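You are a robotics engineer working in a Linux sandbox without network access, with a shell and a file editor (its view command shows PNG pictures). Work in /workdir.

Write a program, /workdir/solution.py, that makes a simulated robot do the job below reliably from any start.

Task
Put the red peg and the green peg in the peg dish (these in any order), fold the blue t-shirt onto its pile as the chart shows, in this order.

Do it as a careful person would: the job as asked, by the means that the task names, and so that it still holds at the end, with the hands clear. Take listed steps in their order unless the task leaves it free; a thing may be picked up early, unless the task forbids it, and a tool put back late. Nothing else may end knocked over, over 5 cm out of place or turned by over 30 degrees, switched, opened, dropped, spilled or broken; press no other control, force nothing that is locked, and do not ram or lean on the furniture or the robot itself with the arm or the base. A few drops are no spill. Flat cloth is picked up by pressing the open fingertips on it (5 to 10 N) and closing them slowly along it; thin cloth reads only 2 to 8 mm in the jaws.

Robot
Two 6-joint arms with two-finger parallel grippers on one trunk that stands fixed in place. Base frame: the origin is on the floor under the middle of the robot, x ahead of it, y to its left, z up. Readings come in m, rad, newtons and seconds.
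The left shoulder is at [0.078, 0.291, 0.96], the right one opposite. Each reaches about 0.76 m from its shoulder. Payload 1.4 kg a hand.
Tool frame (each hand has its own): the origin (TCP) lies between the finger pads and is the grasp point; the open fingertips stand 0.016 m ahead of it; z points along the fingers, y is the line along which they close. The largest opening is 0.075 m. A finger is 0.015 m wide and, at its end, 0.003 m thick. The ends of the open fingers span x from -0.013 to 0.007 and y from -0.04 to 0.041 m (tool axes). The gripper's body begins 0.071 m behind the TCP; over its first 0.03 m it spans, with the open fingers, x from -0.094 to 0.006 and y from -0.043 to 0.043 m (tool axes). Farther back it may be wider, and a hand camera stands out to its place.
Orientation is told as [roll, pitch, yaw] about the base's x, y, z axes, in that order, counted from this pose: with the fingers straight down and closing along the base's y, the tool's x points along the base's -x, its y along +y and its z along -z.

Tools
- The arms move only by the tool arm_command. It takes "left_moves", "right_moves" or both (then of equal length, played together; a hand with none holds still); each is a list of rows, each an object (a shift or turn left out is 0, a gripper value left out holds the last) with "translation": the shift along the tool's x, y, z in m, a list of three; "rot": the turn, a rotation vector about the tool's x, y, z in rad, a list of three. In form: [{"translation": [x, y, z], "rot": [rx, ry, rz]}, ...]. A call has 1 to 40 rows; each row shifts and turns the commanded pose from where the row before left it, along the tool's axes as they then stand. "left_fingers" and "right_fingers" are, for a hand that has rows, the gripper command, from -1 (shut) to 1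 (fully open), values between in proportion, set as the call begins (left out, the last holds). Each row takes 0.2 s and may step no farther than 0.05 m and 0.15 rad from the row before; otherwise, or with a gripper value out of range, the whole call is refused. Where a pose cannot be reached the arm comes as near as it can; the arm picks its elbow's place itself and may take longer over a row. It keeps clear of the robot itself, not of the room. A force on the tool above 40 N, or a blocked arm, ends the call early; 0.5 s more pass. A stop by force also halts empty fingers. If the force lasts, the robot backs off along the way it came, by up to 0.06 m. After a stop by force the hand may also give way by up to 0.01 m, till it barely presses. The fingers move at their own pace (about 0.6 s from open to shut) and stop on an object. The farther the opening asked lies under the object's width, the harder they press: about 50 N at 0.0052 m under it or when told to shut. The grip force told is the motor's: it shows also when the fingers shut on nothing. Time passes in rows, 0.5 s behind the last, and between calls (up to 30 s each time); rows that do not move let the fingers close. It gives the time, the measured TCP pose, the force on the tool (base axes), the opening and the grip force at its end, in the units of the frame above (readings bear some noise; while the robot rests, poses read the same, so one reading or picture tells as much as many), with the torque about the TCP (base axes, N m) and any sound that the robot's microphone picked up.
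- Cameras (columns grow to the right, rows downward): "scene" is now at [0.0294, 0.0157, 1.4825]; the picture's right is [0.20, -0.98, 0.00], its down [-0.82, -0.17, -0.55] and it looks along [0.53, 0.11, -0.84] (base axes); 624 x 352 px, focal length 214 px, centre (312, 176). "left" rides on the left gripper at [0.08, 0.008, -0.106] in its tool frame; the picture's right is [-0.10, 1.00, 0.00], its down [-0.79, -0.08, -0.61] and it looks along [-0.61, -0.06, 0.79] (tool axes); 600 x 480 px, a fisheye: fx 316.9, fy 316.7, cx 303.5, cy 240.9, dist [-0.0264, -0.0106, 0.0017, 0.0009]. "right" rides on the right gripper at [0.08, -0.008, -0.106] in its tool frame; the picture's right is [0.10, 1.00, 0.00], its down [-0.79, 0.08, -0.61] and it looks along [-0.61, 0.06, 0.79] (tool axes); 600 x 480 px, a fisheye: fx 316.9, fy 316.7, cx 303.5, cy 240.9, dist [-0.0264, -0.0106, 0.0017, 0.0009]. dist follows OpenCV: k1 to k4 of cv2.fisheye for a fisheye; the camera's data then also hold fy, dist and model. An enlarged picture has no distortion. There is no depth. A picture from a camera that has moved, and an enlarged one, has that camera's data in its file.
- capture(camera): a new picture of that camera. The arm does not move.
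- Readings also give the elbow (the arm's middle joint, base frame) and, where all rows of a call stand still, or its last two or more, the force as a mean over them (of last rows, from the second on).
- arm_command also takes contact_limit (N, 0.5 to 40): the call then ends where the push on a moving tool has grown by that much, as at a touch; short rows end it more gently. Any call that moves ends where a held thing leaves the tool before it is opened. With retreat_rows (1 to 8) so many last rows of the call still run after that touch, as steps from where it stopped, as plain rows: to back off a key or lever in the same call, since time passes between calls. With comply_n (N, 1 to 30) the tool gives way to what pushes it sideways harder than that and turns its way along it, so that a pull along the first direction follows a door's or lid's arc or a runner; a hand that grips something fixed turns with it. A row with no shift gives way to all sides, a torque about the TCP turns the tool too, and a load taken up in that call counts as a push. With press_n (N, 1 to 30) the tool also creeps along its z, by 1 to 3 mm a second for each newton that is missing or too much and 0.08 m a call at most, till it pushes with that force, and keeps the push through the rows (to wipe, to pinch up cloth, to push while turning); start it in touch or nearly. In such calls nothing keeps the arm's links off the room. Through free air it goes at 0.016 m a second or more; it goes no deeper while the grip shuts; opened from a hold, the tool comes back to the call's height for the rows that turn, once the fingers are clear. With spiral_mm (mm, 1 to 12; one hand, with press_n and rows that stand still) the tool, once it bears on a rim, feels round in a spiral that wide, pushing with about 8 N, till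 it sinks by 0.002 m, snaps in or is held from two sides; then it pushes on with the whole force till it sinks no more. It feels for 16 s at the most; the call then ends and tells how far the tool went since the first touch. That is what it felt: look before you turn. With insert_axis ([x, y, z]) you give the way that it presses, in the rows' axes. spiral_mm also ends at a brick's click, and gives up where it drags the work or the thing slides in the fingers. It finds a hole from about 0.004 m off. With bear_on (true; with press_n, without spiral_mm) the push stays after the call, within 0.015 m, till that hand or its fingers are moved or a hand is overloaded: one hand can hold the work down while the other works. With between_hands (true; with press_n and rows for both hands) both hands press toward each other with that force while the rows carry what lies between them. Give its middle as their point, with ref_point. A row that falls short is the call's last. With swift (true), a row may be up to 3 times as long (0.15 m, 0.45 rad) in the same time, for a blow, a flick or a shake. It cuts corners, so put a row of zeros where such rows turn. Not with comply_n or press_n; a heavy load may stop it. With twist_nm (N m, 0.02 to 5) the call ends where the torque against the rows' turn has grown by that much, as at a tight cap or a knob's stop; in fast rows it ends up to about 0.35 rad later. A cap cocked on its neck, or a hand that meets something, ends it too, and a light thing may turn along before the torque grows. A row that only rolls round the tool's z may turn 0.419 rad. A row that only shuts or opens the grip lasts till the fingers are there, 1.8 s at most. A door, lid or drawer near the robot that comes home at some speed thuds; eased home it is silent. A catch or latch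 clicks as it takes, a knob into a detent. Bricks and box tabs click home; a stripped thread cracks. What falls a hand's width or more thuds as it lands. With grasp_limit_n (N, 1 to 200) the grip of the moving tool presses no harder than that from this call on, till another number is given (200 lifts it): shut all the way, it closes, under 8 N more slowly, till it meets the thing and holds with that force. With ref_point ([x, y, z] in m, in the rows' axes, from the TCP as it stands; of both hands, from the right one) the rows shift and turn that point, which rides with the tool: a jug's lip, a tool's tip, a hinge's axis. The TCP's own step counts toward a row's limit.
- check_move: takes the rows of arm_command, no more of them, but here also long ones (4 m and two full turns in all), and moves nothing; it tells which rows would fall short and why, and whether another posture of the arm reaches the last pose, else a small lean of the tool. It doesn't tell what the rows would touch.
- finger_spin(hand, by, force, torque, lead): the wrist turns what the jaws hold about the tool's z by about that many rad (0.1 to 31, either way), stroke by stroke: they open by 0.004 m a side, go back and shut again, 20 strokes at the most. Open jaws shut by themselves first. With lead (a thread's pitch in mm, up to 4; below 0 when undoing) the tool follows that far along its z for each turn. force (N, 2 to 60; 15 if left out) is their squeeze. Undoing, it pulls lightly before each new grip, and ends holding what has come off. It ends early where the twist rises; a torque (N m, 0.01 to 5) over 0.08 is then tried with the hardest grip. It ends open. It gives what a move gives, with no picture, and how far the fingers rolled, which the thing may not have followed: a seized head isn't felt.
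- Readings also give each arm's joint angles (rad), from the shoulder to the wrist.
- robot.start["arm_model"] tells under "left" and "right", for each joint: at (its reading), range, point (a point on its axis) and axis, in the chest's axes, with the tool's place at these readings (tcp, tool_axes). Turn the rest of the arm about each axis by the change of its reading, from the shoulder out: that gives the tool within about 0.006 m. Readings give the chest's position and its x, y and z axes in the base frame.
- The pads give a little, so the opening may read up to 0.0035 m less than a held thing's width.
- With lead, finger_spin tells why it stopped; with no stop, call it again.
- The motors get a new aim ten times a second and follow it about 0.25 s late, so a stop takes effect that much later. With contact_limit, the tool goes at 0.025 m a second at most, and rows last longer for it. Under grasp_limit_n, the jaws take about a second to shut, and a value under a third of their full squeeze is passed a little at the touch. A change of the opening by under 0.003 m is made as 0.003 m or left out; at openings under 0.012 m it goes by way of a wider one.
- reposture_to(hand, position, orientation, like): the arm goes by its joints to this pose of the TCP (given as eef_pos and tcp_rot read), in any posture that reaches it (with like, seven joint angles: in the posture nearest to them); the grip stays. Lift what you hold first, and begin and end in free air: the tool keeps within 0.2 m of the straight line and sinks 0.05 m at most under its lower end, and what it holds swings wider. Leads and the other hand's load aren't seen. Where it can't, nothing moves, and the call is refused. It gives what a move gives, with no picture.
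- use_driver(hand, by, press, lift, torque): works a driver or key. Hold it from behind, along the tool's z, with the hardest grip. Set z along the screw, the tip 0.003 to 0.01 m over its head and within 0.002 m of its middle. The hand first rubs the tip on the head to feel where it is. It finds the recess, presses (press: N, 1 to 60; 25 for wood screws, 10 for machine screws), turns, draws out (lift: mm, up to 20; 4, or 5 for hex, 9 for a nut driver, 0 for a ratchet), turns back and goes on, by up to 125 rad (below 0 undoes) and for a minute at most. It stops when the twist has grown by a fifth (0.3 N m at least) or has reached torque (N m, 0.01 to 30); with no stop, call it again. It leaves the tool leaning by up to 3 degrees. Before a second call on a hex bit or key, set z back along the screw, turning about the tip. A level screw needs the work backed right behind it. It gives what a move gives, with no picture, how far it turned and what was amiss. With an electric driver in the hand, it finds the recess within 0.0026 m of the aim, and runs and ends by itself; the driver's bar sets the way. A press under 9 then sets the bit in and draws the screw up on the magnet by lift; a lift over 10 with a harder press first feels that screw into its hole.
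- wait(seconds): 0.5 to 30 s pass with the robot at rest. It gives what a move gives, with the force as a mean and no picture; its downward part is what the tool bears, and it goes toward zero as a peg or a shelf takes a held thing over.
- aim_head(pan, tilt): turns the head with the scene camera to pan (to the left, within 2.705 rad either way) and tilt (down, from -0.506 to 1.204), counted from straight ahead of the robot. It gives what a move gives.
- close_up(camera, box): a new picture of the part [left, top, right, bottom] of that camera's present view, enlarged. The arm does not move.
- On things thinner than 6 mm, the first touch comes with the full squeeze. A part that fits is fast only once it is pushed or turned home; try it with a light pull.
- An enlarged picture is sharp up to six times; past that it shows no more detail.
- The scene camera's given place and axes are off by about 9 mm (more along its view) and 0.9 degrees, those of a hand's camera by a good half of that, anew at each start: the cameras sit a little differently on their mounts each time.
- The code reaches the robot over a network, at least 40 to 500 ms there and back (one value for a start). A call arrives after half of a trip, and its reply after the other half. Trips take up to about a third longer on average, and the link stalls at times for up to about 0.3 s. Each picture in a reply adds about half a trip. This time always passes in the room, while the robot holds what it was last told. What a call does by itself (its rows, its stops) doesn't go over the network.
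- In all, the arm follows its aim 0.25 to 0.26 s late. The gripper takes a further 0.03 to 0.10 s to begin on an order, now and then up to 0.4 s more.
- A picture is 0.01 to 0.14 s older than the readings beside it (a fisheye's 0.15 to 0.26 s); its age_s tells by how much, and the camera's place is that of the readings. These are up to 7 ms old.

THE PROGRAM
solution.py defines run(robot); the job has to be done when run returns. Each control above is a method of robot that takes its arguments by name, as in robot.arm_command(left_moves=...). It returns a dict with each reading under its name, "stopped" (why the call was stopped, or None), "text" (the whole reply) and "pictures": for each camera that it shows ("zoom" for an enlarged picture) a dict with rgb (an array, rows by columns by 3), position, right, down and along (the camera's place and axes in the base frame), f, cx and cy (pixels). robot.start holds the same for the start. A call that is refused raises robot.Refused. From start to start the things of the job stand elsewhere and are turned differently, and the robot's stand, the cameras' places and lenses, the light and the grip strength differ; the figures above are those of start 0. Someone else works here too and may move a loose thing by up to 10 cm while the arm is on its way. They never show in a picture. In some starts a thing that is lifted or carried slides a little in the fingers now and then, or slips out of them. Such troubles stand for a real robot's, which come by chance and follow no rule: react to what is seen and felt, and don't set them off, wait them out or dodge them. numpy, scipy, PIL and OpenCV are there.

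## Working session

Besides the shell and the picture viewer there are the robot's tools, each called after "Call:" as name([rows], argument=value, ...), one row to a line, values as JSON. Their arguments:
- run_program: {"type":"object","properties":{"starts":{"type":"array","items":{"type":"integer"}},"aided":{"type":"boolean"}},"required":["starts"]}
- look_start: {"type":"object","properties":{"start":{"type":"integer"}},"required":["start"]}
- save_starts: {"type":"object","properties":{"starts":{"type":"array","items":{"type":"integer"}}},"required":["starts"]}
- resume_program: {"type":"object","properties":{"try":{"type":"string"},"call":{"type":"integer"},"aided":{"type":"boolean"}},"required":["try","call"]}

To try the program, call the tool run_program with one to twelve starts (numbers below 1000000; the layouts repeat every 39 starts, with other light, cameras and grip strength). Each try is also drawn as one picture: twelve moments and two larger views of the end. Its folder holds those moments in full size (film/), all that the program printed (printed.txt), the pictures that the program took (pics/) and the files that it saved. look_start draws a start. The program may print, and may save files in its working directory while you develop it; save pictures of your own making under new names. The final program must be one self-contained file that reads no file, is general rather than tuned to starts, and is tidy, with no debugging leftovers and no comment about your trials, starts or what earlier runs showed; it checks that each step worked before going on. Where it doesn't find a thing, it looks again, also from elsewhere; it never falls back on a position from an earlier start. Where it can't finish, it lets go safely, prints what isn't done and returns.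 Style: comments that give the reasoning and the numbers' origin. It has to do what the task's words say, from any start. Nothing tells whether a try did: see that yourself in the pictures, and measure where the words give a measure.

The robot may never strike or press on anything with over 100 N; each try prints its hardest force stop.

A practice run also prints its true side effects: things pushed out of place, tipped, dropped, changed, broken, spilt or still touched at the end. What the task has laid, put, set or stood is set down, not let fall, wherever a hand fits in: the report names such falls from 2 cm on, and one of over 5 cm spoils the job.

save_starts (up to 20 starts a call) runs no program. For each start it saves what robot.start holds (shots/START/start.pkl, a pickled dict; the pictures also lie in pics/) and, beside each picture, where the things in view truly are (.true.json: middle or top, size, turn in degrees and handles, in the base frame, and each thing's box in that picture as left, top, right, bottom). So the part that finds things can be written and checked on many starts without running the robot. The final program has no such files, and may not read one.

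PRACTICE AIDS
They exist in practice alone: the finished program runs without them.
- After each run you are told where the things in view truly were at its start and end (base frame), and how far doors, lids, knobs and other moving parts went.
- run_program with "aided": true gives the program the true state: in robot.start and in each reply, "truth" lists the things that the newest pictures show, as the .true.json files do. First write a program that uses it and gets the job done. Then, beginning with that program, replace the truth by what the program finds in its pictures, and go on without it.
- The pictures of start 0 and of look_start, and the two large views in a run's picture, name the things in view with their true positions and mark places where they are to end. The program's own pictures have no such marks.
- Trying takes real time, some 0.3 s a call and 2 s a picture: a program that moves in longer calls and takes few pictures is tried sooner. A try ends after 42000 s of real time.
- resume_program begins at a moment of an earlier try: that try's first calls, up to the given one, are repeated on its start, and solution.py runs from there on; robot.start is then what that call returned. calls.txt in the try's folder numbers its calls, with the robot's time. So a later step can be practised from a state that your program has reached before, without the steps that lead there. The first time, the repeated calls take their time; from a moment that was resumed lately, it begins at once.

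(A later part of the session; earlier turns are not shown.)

View /workdir/view/a.png

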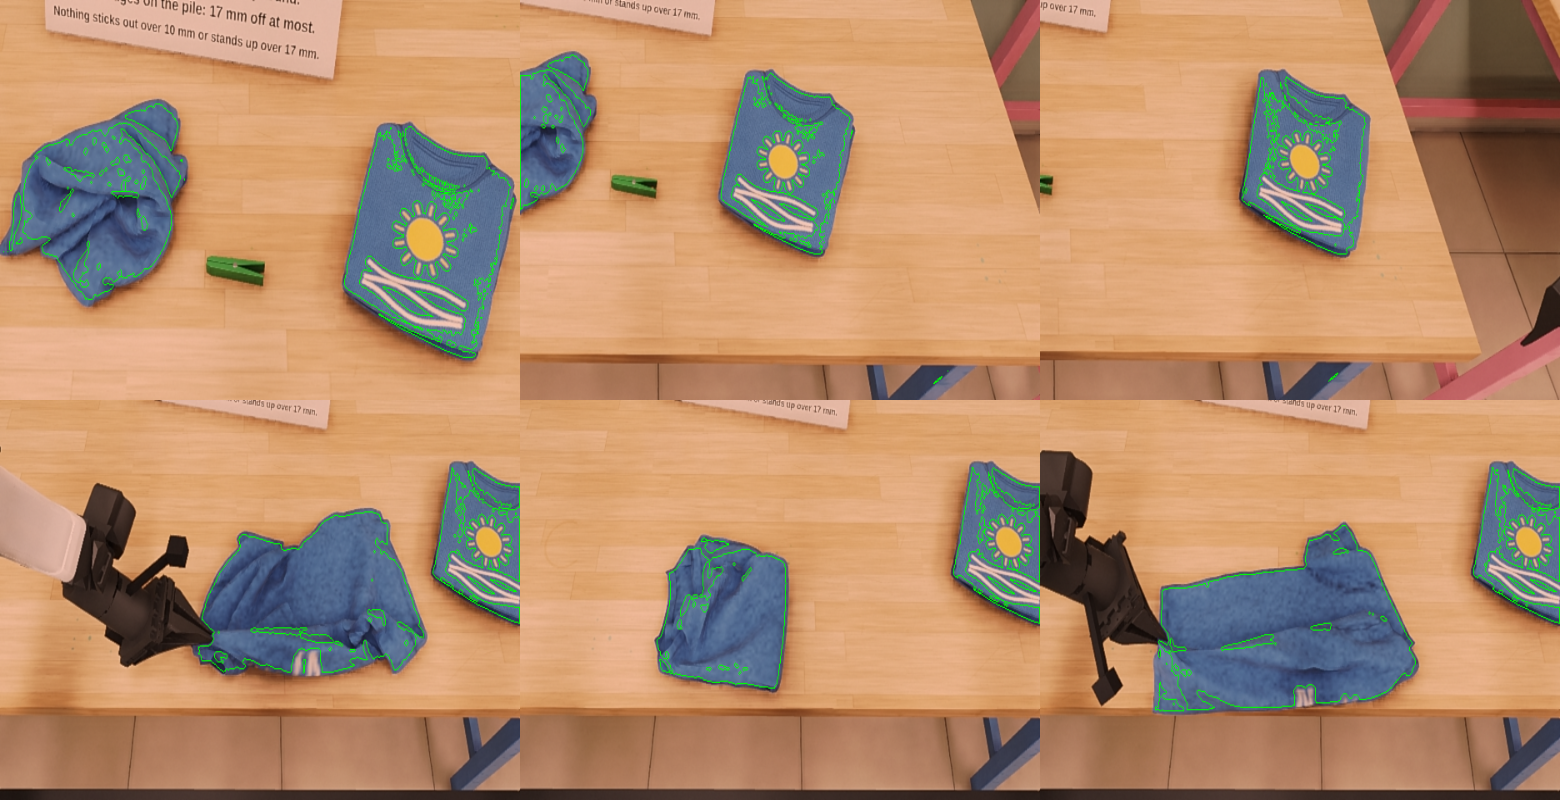

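```bash
cd /workdir; ls; cat /tmp/m.py; sed -n 1,140p p/d_see.py
```

```text
build.sh
e.py
e1.py
e2.py
e3.py
e4.py
e5.py
e_log.py
e_push.py
emu.sh
keep
log.txt
old
p
pics
rep.sh
runs
shots
sim
solution.py
src
start0
tidy.sh
tools
view
import glob,cv2,numpy as np,json,re,sys
sys.path.insert(0,'/workdir/tools'); import prog
G=globals(); prog.use(G,'h')
def load(f):
    j=json.load(open(f[:-4]+'.json')); j['rgb']=cv2.imread(f)[...,::-1]; return View(j)
t=[]
for d,ks in (('keep/047_start511282',(0,1,4)),('keep/044_start511282',(8,-6,-3))):
    z=sorted(glob.glob(d+'/pics/*zoom*.png'))
    row=[]
    for k in ks:
        v=load(z[k]); im=np.ascontiguousarray(v.rgb[...,::-1]).copy()
        cv2.drawContours(im,cv2.findContours(v.blue.astype(np.uint8),cv2.RETR_LIST,cv2.CHAIN_APPROX_NONE)[0],-1,(0,255,0),1)
        row.append(cv2.resize(im,(520,400)))
    t.append(np.hstack(row))
cv2.imwrite('view/a.png',np.vstack(t))
# ---------------------------------------------------------------- seeing
class View:
    """One picture: its geometry, and the colour classes of its pixels."""

    def __init__(self, picture):
        self.rgb = np.asarray(picture['rgb'])
        self.position = np.array(picture['position'], float)
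        self.axes = np.array([picture[k] for k in ('right', 'down', 'along')], float)
        self.focal = np.array([picture['f'], picture.get('fy', picture['f'])])
        self.centre = np.array([picture['cx'], picture['cy']])
        self.fisheye = picture['dist'] if picture.get('model') == 'fisheye' else None
        # Logarithms of colour ratios do not change with shade; the 6 calms dark pixels.
        red, green, blue = np.moveaxis(
            np.log(cv2.GaussianBlur(self.rgb.astype(np.float32), (0, 0), 0.7) + 6), -1, 0)
        r, b = red - green, blue - green
        self.warmth, self.light = r - b, np.maximum(np.maximum(red, green), blue)
        self.vivid = np.abs(r)
        # Wood reads r = 0 to 0.2 and b = -0.1 to -0.4; each limit is about half way to a thing.
        lit = self.light > np.log(30)
        self.red = lit & (r + 0.5 * b > 0.25) & (r > 0.35)
        self.green = lit & (r < -0.12) & (b < -0.2) & (r + b < -0.5)
        self.yellow = lit & (b < -0.9) & (np.abs(r - 0.1) < 0.3)
        self.blue = lit & (b - r > 0.42) & (b > 0.08)
        # The printed sun is paler than the dish, but has blue all round it.
        within_blue = ndimage.binary_fill_holes(ndimage.binary_dilation(self.blue, iterations=2))
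        self.sun = within_blue & (b < -0.55) & (np.abs(r - 0.1) < 0.3)

    def _radius(self, angle):
        if self.fisheye is None:
            return np.tan(np.minimum(angle, 1.5))
        return angle * np.polyval(np.r_[self.fisheye[::-1], 1], angle ** 2)

    def pixels(self, points):
        local = (points - self.position) @ self.axes.T
        off_axis = length(local[..., :2]) + 1e-9
        scale = self._radius(np.arctan2(off_axis, local[..., 2])) / off_axis
        return self.centre + self.focal * local[..., :2] * scale[..., None]

    def rays(self, pixels):
        offset = (np.asarray(pixels, float) - self.centre) / self.focal
        table = np.linspace(0, 1.4, 400)
        angle = np.interp(length(offset), self._radius(table), table)
        return at_height(unit(offset) * np.sin(angle)[..., None], np.cos(angle)) @ self.axes

    def cast(self, pixels, z):
        """Where the pixels' rays meet the level z."""
        rays = self.rays(pixels)
        return (self.position + rays * (z - self.position[2]) / np.minimum(rays[..., 2:], -0.02))[..., :2]

    def on_level(self, z, *images, points=MAP_POINTS):
        """Pixel images laid out as maps, as if all they show lay at the level z."""
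        where = np.clip(self.pixels(at_height(points, z)), -9, 9999).astype(np.float32)
        maps = [cv2.remap(image.astype(np.float32), where, None, cv2.INTER_LINEAR) for image in images]
        return [m > 0.5 if image.dtype == bool else m for m, image in zip(maps, images)]


def disc(radius):
    return cv2.getStructuringElement(cv2.MORPH_ELLIPSE, (2 * round(radius / CELL) + 1,) * 2)


def grown(mask, by):
    """A map region grown by some metres, or shrunk if they are below zero."""
    return (cv2.dilate if by > 0 else cv2.erode)(mask.astype(np.uint8), disc(abs(by))) > 0


def area(mask):
    return np.count_nonzero(mask) * CELL ** 2


def parts(mask, least):
    """The connected parts of a map region that cover at least some square metres, largest first."""
    _, labels, facts, _ = cv2.connectedComponentsWithStats(mask.astype(np.uint8))
    sizes = facts[1:, cv2.CC_STAT_AREA] * CELL ** 2
    return [labels == k + 1 for k in np.argsort(-sizes) if sizes[k] >= least]


def outline(mask):
    """The outer border of a region's largest part, anticlockwise, in metres."""
    borders = cv2.findContours(mask.astype(np.uint8), cv2.RETR_EXTERNAL, cv2.CHAIN_APPROX_NONE)[0]
    return MAP_ORIGIN + CELL * max(borders, key=cv2.contourArea)[:, 0, ::-1]


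def polygon(corners):
    cells = np.round(16 * (np.asarray(corners) - MAP_ORIGIN) / CELL).astype(np.int32)
    return cv2.fillPoly(np.zeros(MAP_SHAPE, np.uint8), [cells[:, ::-1]], 1, shift=4) > 0


def hull(mask):
    return polygon(cv2.convexHull(MAP_POINTS[mask].astype(np.float32))[:, 0])


def rectangle(mask):
    """Middle, size (short, long) and direction of the long side of the least box round a region."""
    middle, size, degrees = cv2.minAreaRect(MAP_POINTS[mask].astype(np.float32))
    return np.array(middle), np.sort(size), np.radians(degrees + 90 * (size[0] < size[1]))


def box_of(mask, up):
    """Middle, direction, width and length of a boxy region that lies within 0.35 rad of a direction.

    The outermost 2 % at each side do not count, so that a small tip does not move the box.
    """
    ups = heading(bearing(up) + np.linspace(-0.35, 0.35, 71))
    axes = np.stack([across(ups), ups], 1)
    low, high = np.percentile(axes @ MAP_POINTS[mask].T, [2, 98], axis=-1)
    best = np.argmin(ndimage.uniform_filter1d(np.prod(high - low, -1), 7))
    return (low + high)[best] / 2 @ axes[best], ups[best], *(high - low)[best] / 0.96


def straight_side(mask, outward):
    """A point on the longest straight piece of a region's border that faces about outward,
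    that piece's own normal, and its length."""
    border = outline(mask)
    normals = -across(unit(np.roll(border, -5, 0) - np.roll(border, 5, 0)))
    border = border[(normals @ outward > 0.85) & ((border - MAP_POINTS[mask].mean(0)) @ outward > 0)]
    if len(border) < 10:
        return MAP_POINTS[mask].mean(0), outward, 0.0
    reach = heading(bearing(outward) + np.linspace(-0.3, 0.3, 41)) @ border.T
    on_line = (np.abs(reach[:, ::3, None] - reach[:, None]) < 0.004).reshape(-1, len(border))
    points = border[on_line[np.argmax(on_line.sum(1))]]
    normal = np.linalg.eigh(np.cov(points.T))[1][:, 0]
    normal *= np.sign(normal @ outward)
    return points.mean(0) + CELL / 2 * normal, normal, len(points) * CELL


def along_border(corners, step):
    """Points at even steps on the lines through some corners."""
    way = np.r_[0, np.cumsum(length(np.diff(corners, axis=0)))]
    return np.stack([np.interp(np.arange(0, way[-1], step), way, a) for a in np.transpose(corners)], -1)


def fit_shape(mask, shape, middle, angle, span, swing):
    """Shift and turn points, from a guessed pose, till they lie on a region's border.

    Returns their root mean square distance from it, and the pose. No point counts for more
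    than 0.02 m, so that a part may be hidden or touch something else.
    """
    field = np.minimum(np.abs(distance_to(mask)), 0.02) ** 2
    for span, step, swing, turns in ((span, 0.012, swing, 21), (0.014, 0.002, swing / 8, 11)):
        steps = np.arange(-span, span + 1e-6, step)
```

```bash
cd /workdir; cat p/f_push.py; cat tidy.sh
```

```text
# ---------------------------------------------------------------- sliding the pile and the dish
# Both may stand where the shirt has to be spread, and the pile where only one hand reaches it.
# They are slid as far as need be, and back again in the end.
PILE_SIZE, DISH_SIZE = np.array([0.212, 0.176]), np.array([0.13, 0.12])
PUSH_GAP = 0.035        # the fingers come down this far from a side, which covers the head camera's error
SQUARE = 0.0075         # a square pile fits its outline within 0.004 to 0.007 m
CORNERS = np.array([[1, 1], [-1, 1], [-1, -1], [1, -1], [1, 1]]) / 2
# How far the fingers lean back in a push, rad: with their flat side to the box (below 0), or with
# their slanting side, which still overhangs and so shifts the upper shirts of a pile by 0.01 m or more.
FLAT, ANY_SIDE = (-0.05, -0.2), (-0.05, -0.2, 0.55, 0.72)
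# All pushes that are considered: the way, the side, the slant off its normal (well within the
# friction of fingers on cloth), and the turn on the way.
WAYS, SIDES, SLANTS, TURNS = (a.ravel() for a in np.meshgrid(
    np.geomspace(0.008, 0.22, 13), np.arange(4) * np.pi / 2, np.linspace(-0.4, 0.4, 5),
    np.linspace(-3, 3, 5), indexing='ij'))
TURNS = TURNS * WAYS


def placed(points, middle, angle):
    """Points (ahead, to the left) of a thing, for one or many poses of it."""
    ahead = heading(np.asarray(angle))[..., None, :]
    return middle[..., None, :] + points[:, :1] * ahead + points[:, 1:] * across(ahead)


def drawing_path(body, start, goal, top):
    """The best hand, and its joints on the way, for drawing a flat thing from one middle and angle to another."""
    shares, best = np.linspace(0, 1, 7), (np.inf, None)
    turns = shares * wrap(goal[1] - start[1])
    tracks = placed(np.array([[0, 0], [-0.03, 0], [-0.06, 0], [0.04, 0]]),
                    start[0] + np.outer(shares, goal[0] - start[0]), start[1] + turns)
    for hand, k in itertools.product(BOTH, range(tracks.shape[1])):
        track = at_height(tracks[:, k] + body.offset(hand), top)
        costs, poses = grips(body.room, hand, track[0], start[1] + np.pi / 2, np.pi / 2, 0.5, turns[-1])
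        axes = forward(hand, poses)[1]
        path = inverse(hand, track[:, None], np.array([turned(axes, turn) for turn in turns]))
        costs += (0.15 * k + 10 * beyond(np.maximum(JOINT_MIN - path, path - JOINT_MAX)).max((0, 2))
                  + 100 * beyond(MARGIN - body.room.clearance(forward(hand, path)[2])).max((0, 2)))
        if costs.size and costs.min() < best[0]:
            best = (costs.min(), (hand, path[:, np.argmin(costs)]))
    if best[1] is None:
        raise Blocked('a thing that has to be slid is out of reach')
    note('drag hand', best[1][0], 'cost', best[0])  #dev
    return best[1]


def draw(body, start, goal, top, force):
    """Lay the open fingers on a flat thing and draw it over the table. Returns where its middle has got to."""
    hand, path = drawing_path(body, start, goal, top)
    tips = forward(hand, path)[0]
    body.transit({hand: shifted(hand, path[0], 0.06 * UP)}, opening=FULL_OPENING)
    body.press({hand: tips[0]}, force)
    # Cloth slides over the table at 0.4 to 0.5 of the force that bears on it. The pull is set a little
    # under that, and lower still for a way of under 0.03 m, so that the soft arm does not overshoot.
    error, way = body.tip(hand) - tips[0], (tips[-1] - tips[0])[:2]
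    pull, rows = 0.35 * force * way / max(length(way), 0.03), np.tile(body.joints(), (len(path), 1, 1))
    rows[1:, hand] = [pressing(hand, shifted(hand, q, error), force, pull) for q in path[1:]]
    body.play(rows, [hand], 0.1)
    note('drag short', tips[-1] + error - body.tip(hand))  #dev
    middle = goal[0] + (body.tip(hand) - error - tips[-1])[:2]
    body.lead({hand: [body.tip(hand) + 0.06 * UP]})
    body.park()
    return middle


class Box:
    """The pile or the dish: where it stands, where it was found, and how it is slid."""

    def __init__(self, body, name, colour_map, size, top, middle, angle):
        self.body, self.name, self.colour_map, self.size, self.top = body, name, colour_map, size, top
        self.middle, self.angle = middle, angle
        self.border = along_border(CORNERS * size, 0.012)
        self.gap = PUSH_GAP
        self.shortfall = {}                 # by how much pushes fell short, for each hand and side
        self.beside = np.zeros(MAP_SHAPE, bool)     # map of what has its colour but is no part of it
        self.locate()
        self.home = (self.middle, self.angle)

    def locate(self):
        """Look for the box round where it should be.

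        The head sees the near sides low and the far sides high, so the outline is taken at
        two thirds of the height. A shirt on top makes that up to 0.01 m wider all round.
        """
        view = self.body.scene(self.middle + 0.27 * heading(np.arange(8) * np.pi / 4))
        seen = self.colour_map(view, (TABLE + 2 * self.top) / 3) & ~self.beside
        fits = [fit_shape(grown(seen, -rim), self.border, self.middle, self.angle, 0.12, 0.5) for rim in (0, 0.01)]
        self.misfit, self.middle, self.angle = min(fits, key=lambda fit: fit[0])
        note(self.name, self.middle, np.degrees(self.angle), 'misfit', self.misfit)  #dev
        if self.misfit > 0.016:
            raise Trouble(f'the {self.name} is not in sight')
        corners = placed(CORNERS * self.size, self.middle, self.angle)
        self.map = polygon(corners)
        self.cover = hull(self.map | polygon(view.cast(view.pixels(at_height(corners, self.top)), TABLE)))
        self.body.room.put(self.name, self.map, self.top)

    def from_home(self, middle, angle):
        return length(middle - self.home[0]) + self.size[0] / 2 * np.abs(wrap(angle - self.home[1]))

    def best_pose(self, cost):
        """Of the poses within 0.35 m and 0.4 rad of the present one, that of the least cost."""
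        x, y, turn = (a.ravel() for a in np.meshgrid(*[np.linspace(-0.35, 0.35, 71)] * 2, np.linspace(-0.4, 0.4, 9)))
        middles, angles = self.middle + np.stack([x, y], -1), self.angle + turn
        best = np.argmin(cost(middles, angles))
        return middles[best], angles[best]

    def drag(self, cost, cloth):
        """Draw the box to the pose of the least cost, keeping the fingers off the map cloth.

        Folded shirts hold only a little better on each other than on the table, so the push
        has to be large against their weight, of which the table bears more.
        """
        for _ in range(3):
            middle, angle = self.best_pose(cost)
            note('drag goal', middle, np.degrees(angle), 'cost', cost(self.middle, self.angle), '->', cost(middle, angle))  #dev
            if cost(self.middle, self.angle) < cost(middle, angle) + 0.018:
                return
            way = middle - self.middle
            with self.body.room.touching(self.name):
                self.middle, self.angle = draw(self.body, (self.middle, self.angle), (middle, angle), self.top, 20.0), angle
            self.locate()
            self._square_up(-unit(way), distance_to(cloth))

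    def _square_up(self, back, free):
        """If the upper shirt has run ahead of the lower one in a drag, push it back by its sides."""
        short = np.flatnonzero((WAYS == WAYS[np.argmin(np.abs(WAYS - 0.02))]) & (SLANTS == 0) & (TURNS == 0))
        for k in sorted(short, key=lambda k: -heading(self.angle + SIDES[k]) @ back)[:2]:
            inward, contact = heading(self.angle + SIDES[k]), self._contacts()[0][k]
            fits = inward @ back > 0.35 and sample(free, self.middle + contact - self.gap * inward) > 0.03
            with self.body.room.touching(self.name):
                pose = self.misfit > SQUARE and fits and self._pose(k, contact, ANY_SIDE)
            if pose:
                self._shove(k, contact, *pose)

    def _contacts(self):
        """Where each push meets its side, and whether that is possible.

        Friction under a sliding box acts at its corners, so a force whose line passes the middle
        at d bends its way by d / (half diagonal)^2 for each metre. Two fingertips carry the
        force anywhere between them.
        """
        inward, across_side = heading(self.angle + SIDES), np.abs(np.sin(SIDES)) > 0.5
        deep, wide = self.size[1 * across_side] / 2, self.size[1 * ~across_side] / 2
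        wanted = -((deep ** 2 + wide ** 2) * TURNS / WAYS + deep * np.sin(SLANTS)) / np.cos(SLANTS)
        aside = np.clip(wanted, 0.055 - wide, wide - 0.055)
        possible = (np.abs(wanted - aside) < 0.03) & ((SLANTS == 0) | (self.name == 'pile'))     # the dish is too smooth for a slant
        return aside[:, None] * across(inward) - deep[:, None] * inward, possible

    def _pose(self, k, contact, leads):
        """The best hand, joints and opening with which push k begins, or None.

        Where the fingers lean sideways for reach they are brought together, so that the upper
        fingertip stays below the top of the lowest shirt; so they steer it for 0.1 m at the most.
        """
        inward = heading(self.angle + SIDES[k])
        lead, lean = (a.ravel() for a in np.meshgrid(leads, np.linspace(-0.7, 0.7, 15)))
        axes = tool_axes(bearing(inward) + np.pi * (lead < 0), lead)
        axes = Rotation.from_rotvec(np.outer(lean, at_height(inward, 0.0))).as_matrix() @ axes
        opening = np.minimum(FULL_OPENING, 0.01 / (np.abs(np.sin(lean)) + 1e-6))
        heights = TABLE + opening / 2 * np.abs(np.sin(lean))
        tips = np.stack([self.middle + contact - self.gap * inward, self._track(k, contact)[-1]])
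        q = inverse(BOTH[:, None, None], at_height(tips, 0.0)[:, None] + np.outer(heights, UP),
                    np.stack([axes, turned(axes, TURNS[k])]))
        spare = np.minimum(q - JOINT_MIN, JOINT_MAX - q).min((1, 3))
        cost = 2 * lean ** 2 + np.where(lead < 0, (lead + 0.2) ** 2, 1.2 - lead) + 2 * beyond(0.2 - spare)
        usable = (spare > 0.02) & ((opening > 0.06) | (WAYS[k] < 0.1))
        for hand, way in sorted(zip(*np.nonzero(usable)), key=cost.__getitem__)[:12]:
            # A camera that fits under the trunk's plate still has to get down past it.
            passed = shifted(hand, q[hand, :, way], np.arange(0, 0.1, 0.02)[:, None, None] * UP)
            if self.body.room.clearance(forward(hand, passed)[2]).min() > MARGIN / 2:
                return hand, q[hand, 0, way], opening[way]
        return None

    def _track(self, k, contact):
        shares = np.linspace(0, 1, 5)
        ahead = heading(self.angle + SIDES[k] + SLANTS[k] + shares * TURNS[k] / 2)
        return (self.middle + shares[:, None] * WAYS[k] * ahead
                + length(contact) * heading(bearing(contact) + shares * TURNS[k]))

    def _plan(self, cost, room_left, leads):
        """The first of the two pushes that lower the cost most, or None if none is worth making."""
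        contacts, possible = self._contacts()
        _, short, spots = np.unique(np.round(contacts / 0.03), True, True, axis=0)
        possible &= np.array([self._pose(k, contacts[k], leads) is not None for k in short])[spots.ravel()]
        pushes = np.flatnonzero(possible)
        effort = 0.008 + WAYS[pushes] * (0.02 + 0.1 * SLANTS[pushes] ** 2) + 0.01 * np.abs(TURNS[pushes])

        def after(middle, angle):
            return (middle + WAYS[pushes, None] * heading(angle + (SIDES + SLANTS + TURNS / 2)[pushes]),
                    angle + TURNS[pushes])

        middles, angles = after(self.middle, self.angle)
        once = cost(middles, angles)
        # The second push can be counted on only where it begins within 0.53 m of a shoulder.
        begins = middles[:, None] - (self.size[1] / 2 + self.gap) * heading(angles[:, None] + SIDES[pushes])
        remote = length(begins[..., None, :] - WAIST[:, :2]).min(-1) > 0.53
        twice = np.min(cost(*after(middles[:, None], angles[:, None])) + effort + remote, -1, initial=np.inf)
        total = effort + np.minimum(once, 0.92 * twice + 0.08 * once) + 3 * beyond(-room_left(middles))
        least, plan = cost(self.middle, self.angle) - 0.006, None
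        for reckoned, k in sorted(zip(total, pushes))[:400]:
            if reckoned < least and (pose := self._pose(k, contacts[k], leads)):
                reckoned += 0.2 * WAYS[k] * (pose[2] < 0.05)        # fingers that are close together steer badly
                if reckoned < least:
                    least, plan = reckoned, (k, contacts[k], *pose)
        return plan

    def push(self, cost, free, leads=ANY_SIDE):
        """Push the box by its sides to where the cost of its middle and angle is least.

        free maps the distance to other things and to the table's edge.
        """
        body, spare = self.body, min(sample(free, self.middle), self.size[1] / 2 + 0.01)
        for _ in range(10):
            with body.room.touching(self.name):
                plan = self._plan(cost, lambda middles: sample(free, middles) - spare, leads)
            if not plan:
                return
            self._shove(*plan)

    def _shove(self, k, contact, hand, q, opening):
        """Make push k, and look where the box has got to."""
        body, inward, track = self.body, heading(self.angle + SIDES[k]), self._track(k, contact)
        goal = track[-1] - length(contact) * heading(bearing(contact) + TURNS[k])
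        above, shortfall = (self.top - TABLE + 0.04) * UP, self.shortfall.get((hand, SIDES[k]), 0.0)
        note('push', self.name, 'side', round(SIDES[k] / np.pi * 2), 'slant', SLANTS[k], 'way', WAYS[k], 'turn', np.degrees(TURNS[k]), 'expect', goal, 'hand', hand, 'opening', opening, 'short', shortfall, 'lead', forward(hand, q)[1][:2, 2] @ inward)  #dev
        body.transit({hand: shifted(hand, q, above)}, opening=opening)
        tip, axes, _ = forward(hand, q)
        turns = np.array([turned(axes, share * TURNS[k]) for share in (0, 0, 0.25, 0.5, 0.75, 1, 1, 1)])
        with body.room.touching(self.name):
            # The readings may be 0.01 m off in height, so the fingers feel for the table and pass just over it.
            body.press({hand: tip}, 4.0)
            note('push level', body.tip(hand)[2] - tip[2], body.force(hand))  #dev
            if body.tip(hand)[2] > tip[2] + 0.012:
                # They stand on the box, and a push from there would only shift its upper part.
                body.lead({hand: [tip + above]})
                self.gap += 0.015
                return body.park()
            tip[2] = body.tip(hand)[2] + 0.003
            # After that touch, the joints' friction takes up the first 0.015 m of a way out from the shoulder.
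            aside = across(inward) * np.sign(SLANTS[k])
            slack = 0.015 * aside * (aside @ unit(tip[:2] - WAIST[hand, :2]) > 0.5)
            track = track - track[0] + (self.gap + shortfall) * inward + np.outer([0, 1, 1, 1, 1], slack)
            track = tip + at_height(track, 0.0)
            back = track[-1] - at_height(0.025 * inward, 0.0)
            body.lead({hand: [tip, *track, back, back + above]}, turns={hand: turns}, speed=[0.06] * 2 + [0.1] * 5 + [0.2])
        body.room.put(self.name, self.map | (length(MAP_POINTS - goal) < self.size[0] / 2), self.top)
        body.park()
        self.middle, self.angle, self.gap = goal, self.angle + TURNS[k], PUSH_GAP
        self.locate()
        self.shortfall[hand, SIDES[k]] = np.clip(shortfall + (goal - self.middle) @ inward, -0.025, 0.03)


def find_pile(body, table):
    """The pile is the print with an outline of the right size round it; its angle is that of the collar."""
    view = body.scene(MAP_POINTS[grown(table.shirt | table.pile, 0.03)][::50])
    cloth, border = cloth_map(view, PILE_TOP - 0.014), along_border(CORNERS * PILE_SIZE, 0.012)
    fits = [fit_shape(cloth, border, sun, angle, 0.024, 0.4) for sun, angle in find_prints(view, PILE_TOP)]
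    if not fits:
        raise Trouble('the pile is not in sight')
    return Box(body, 'pile', cloth_map, PILE_SIZE, PILE_TOP, *min(fits, key=lambda fit: fit[0])[1:])


#!/bin/bash
cd /workdir; cat p/[a-y]_*.py | grep -v '#dev$' | python -c "import sys; print(sys.stdin.read().rstrip())" > ${1:-solution.py}
```

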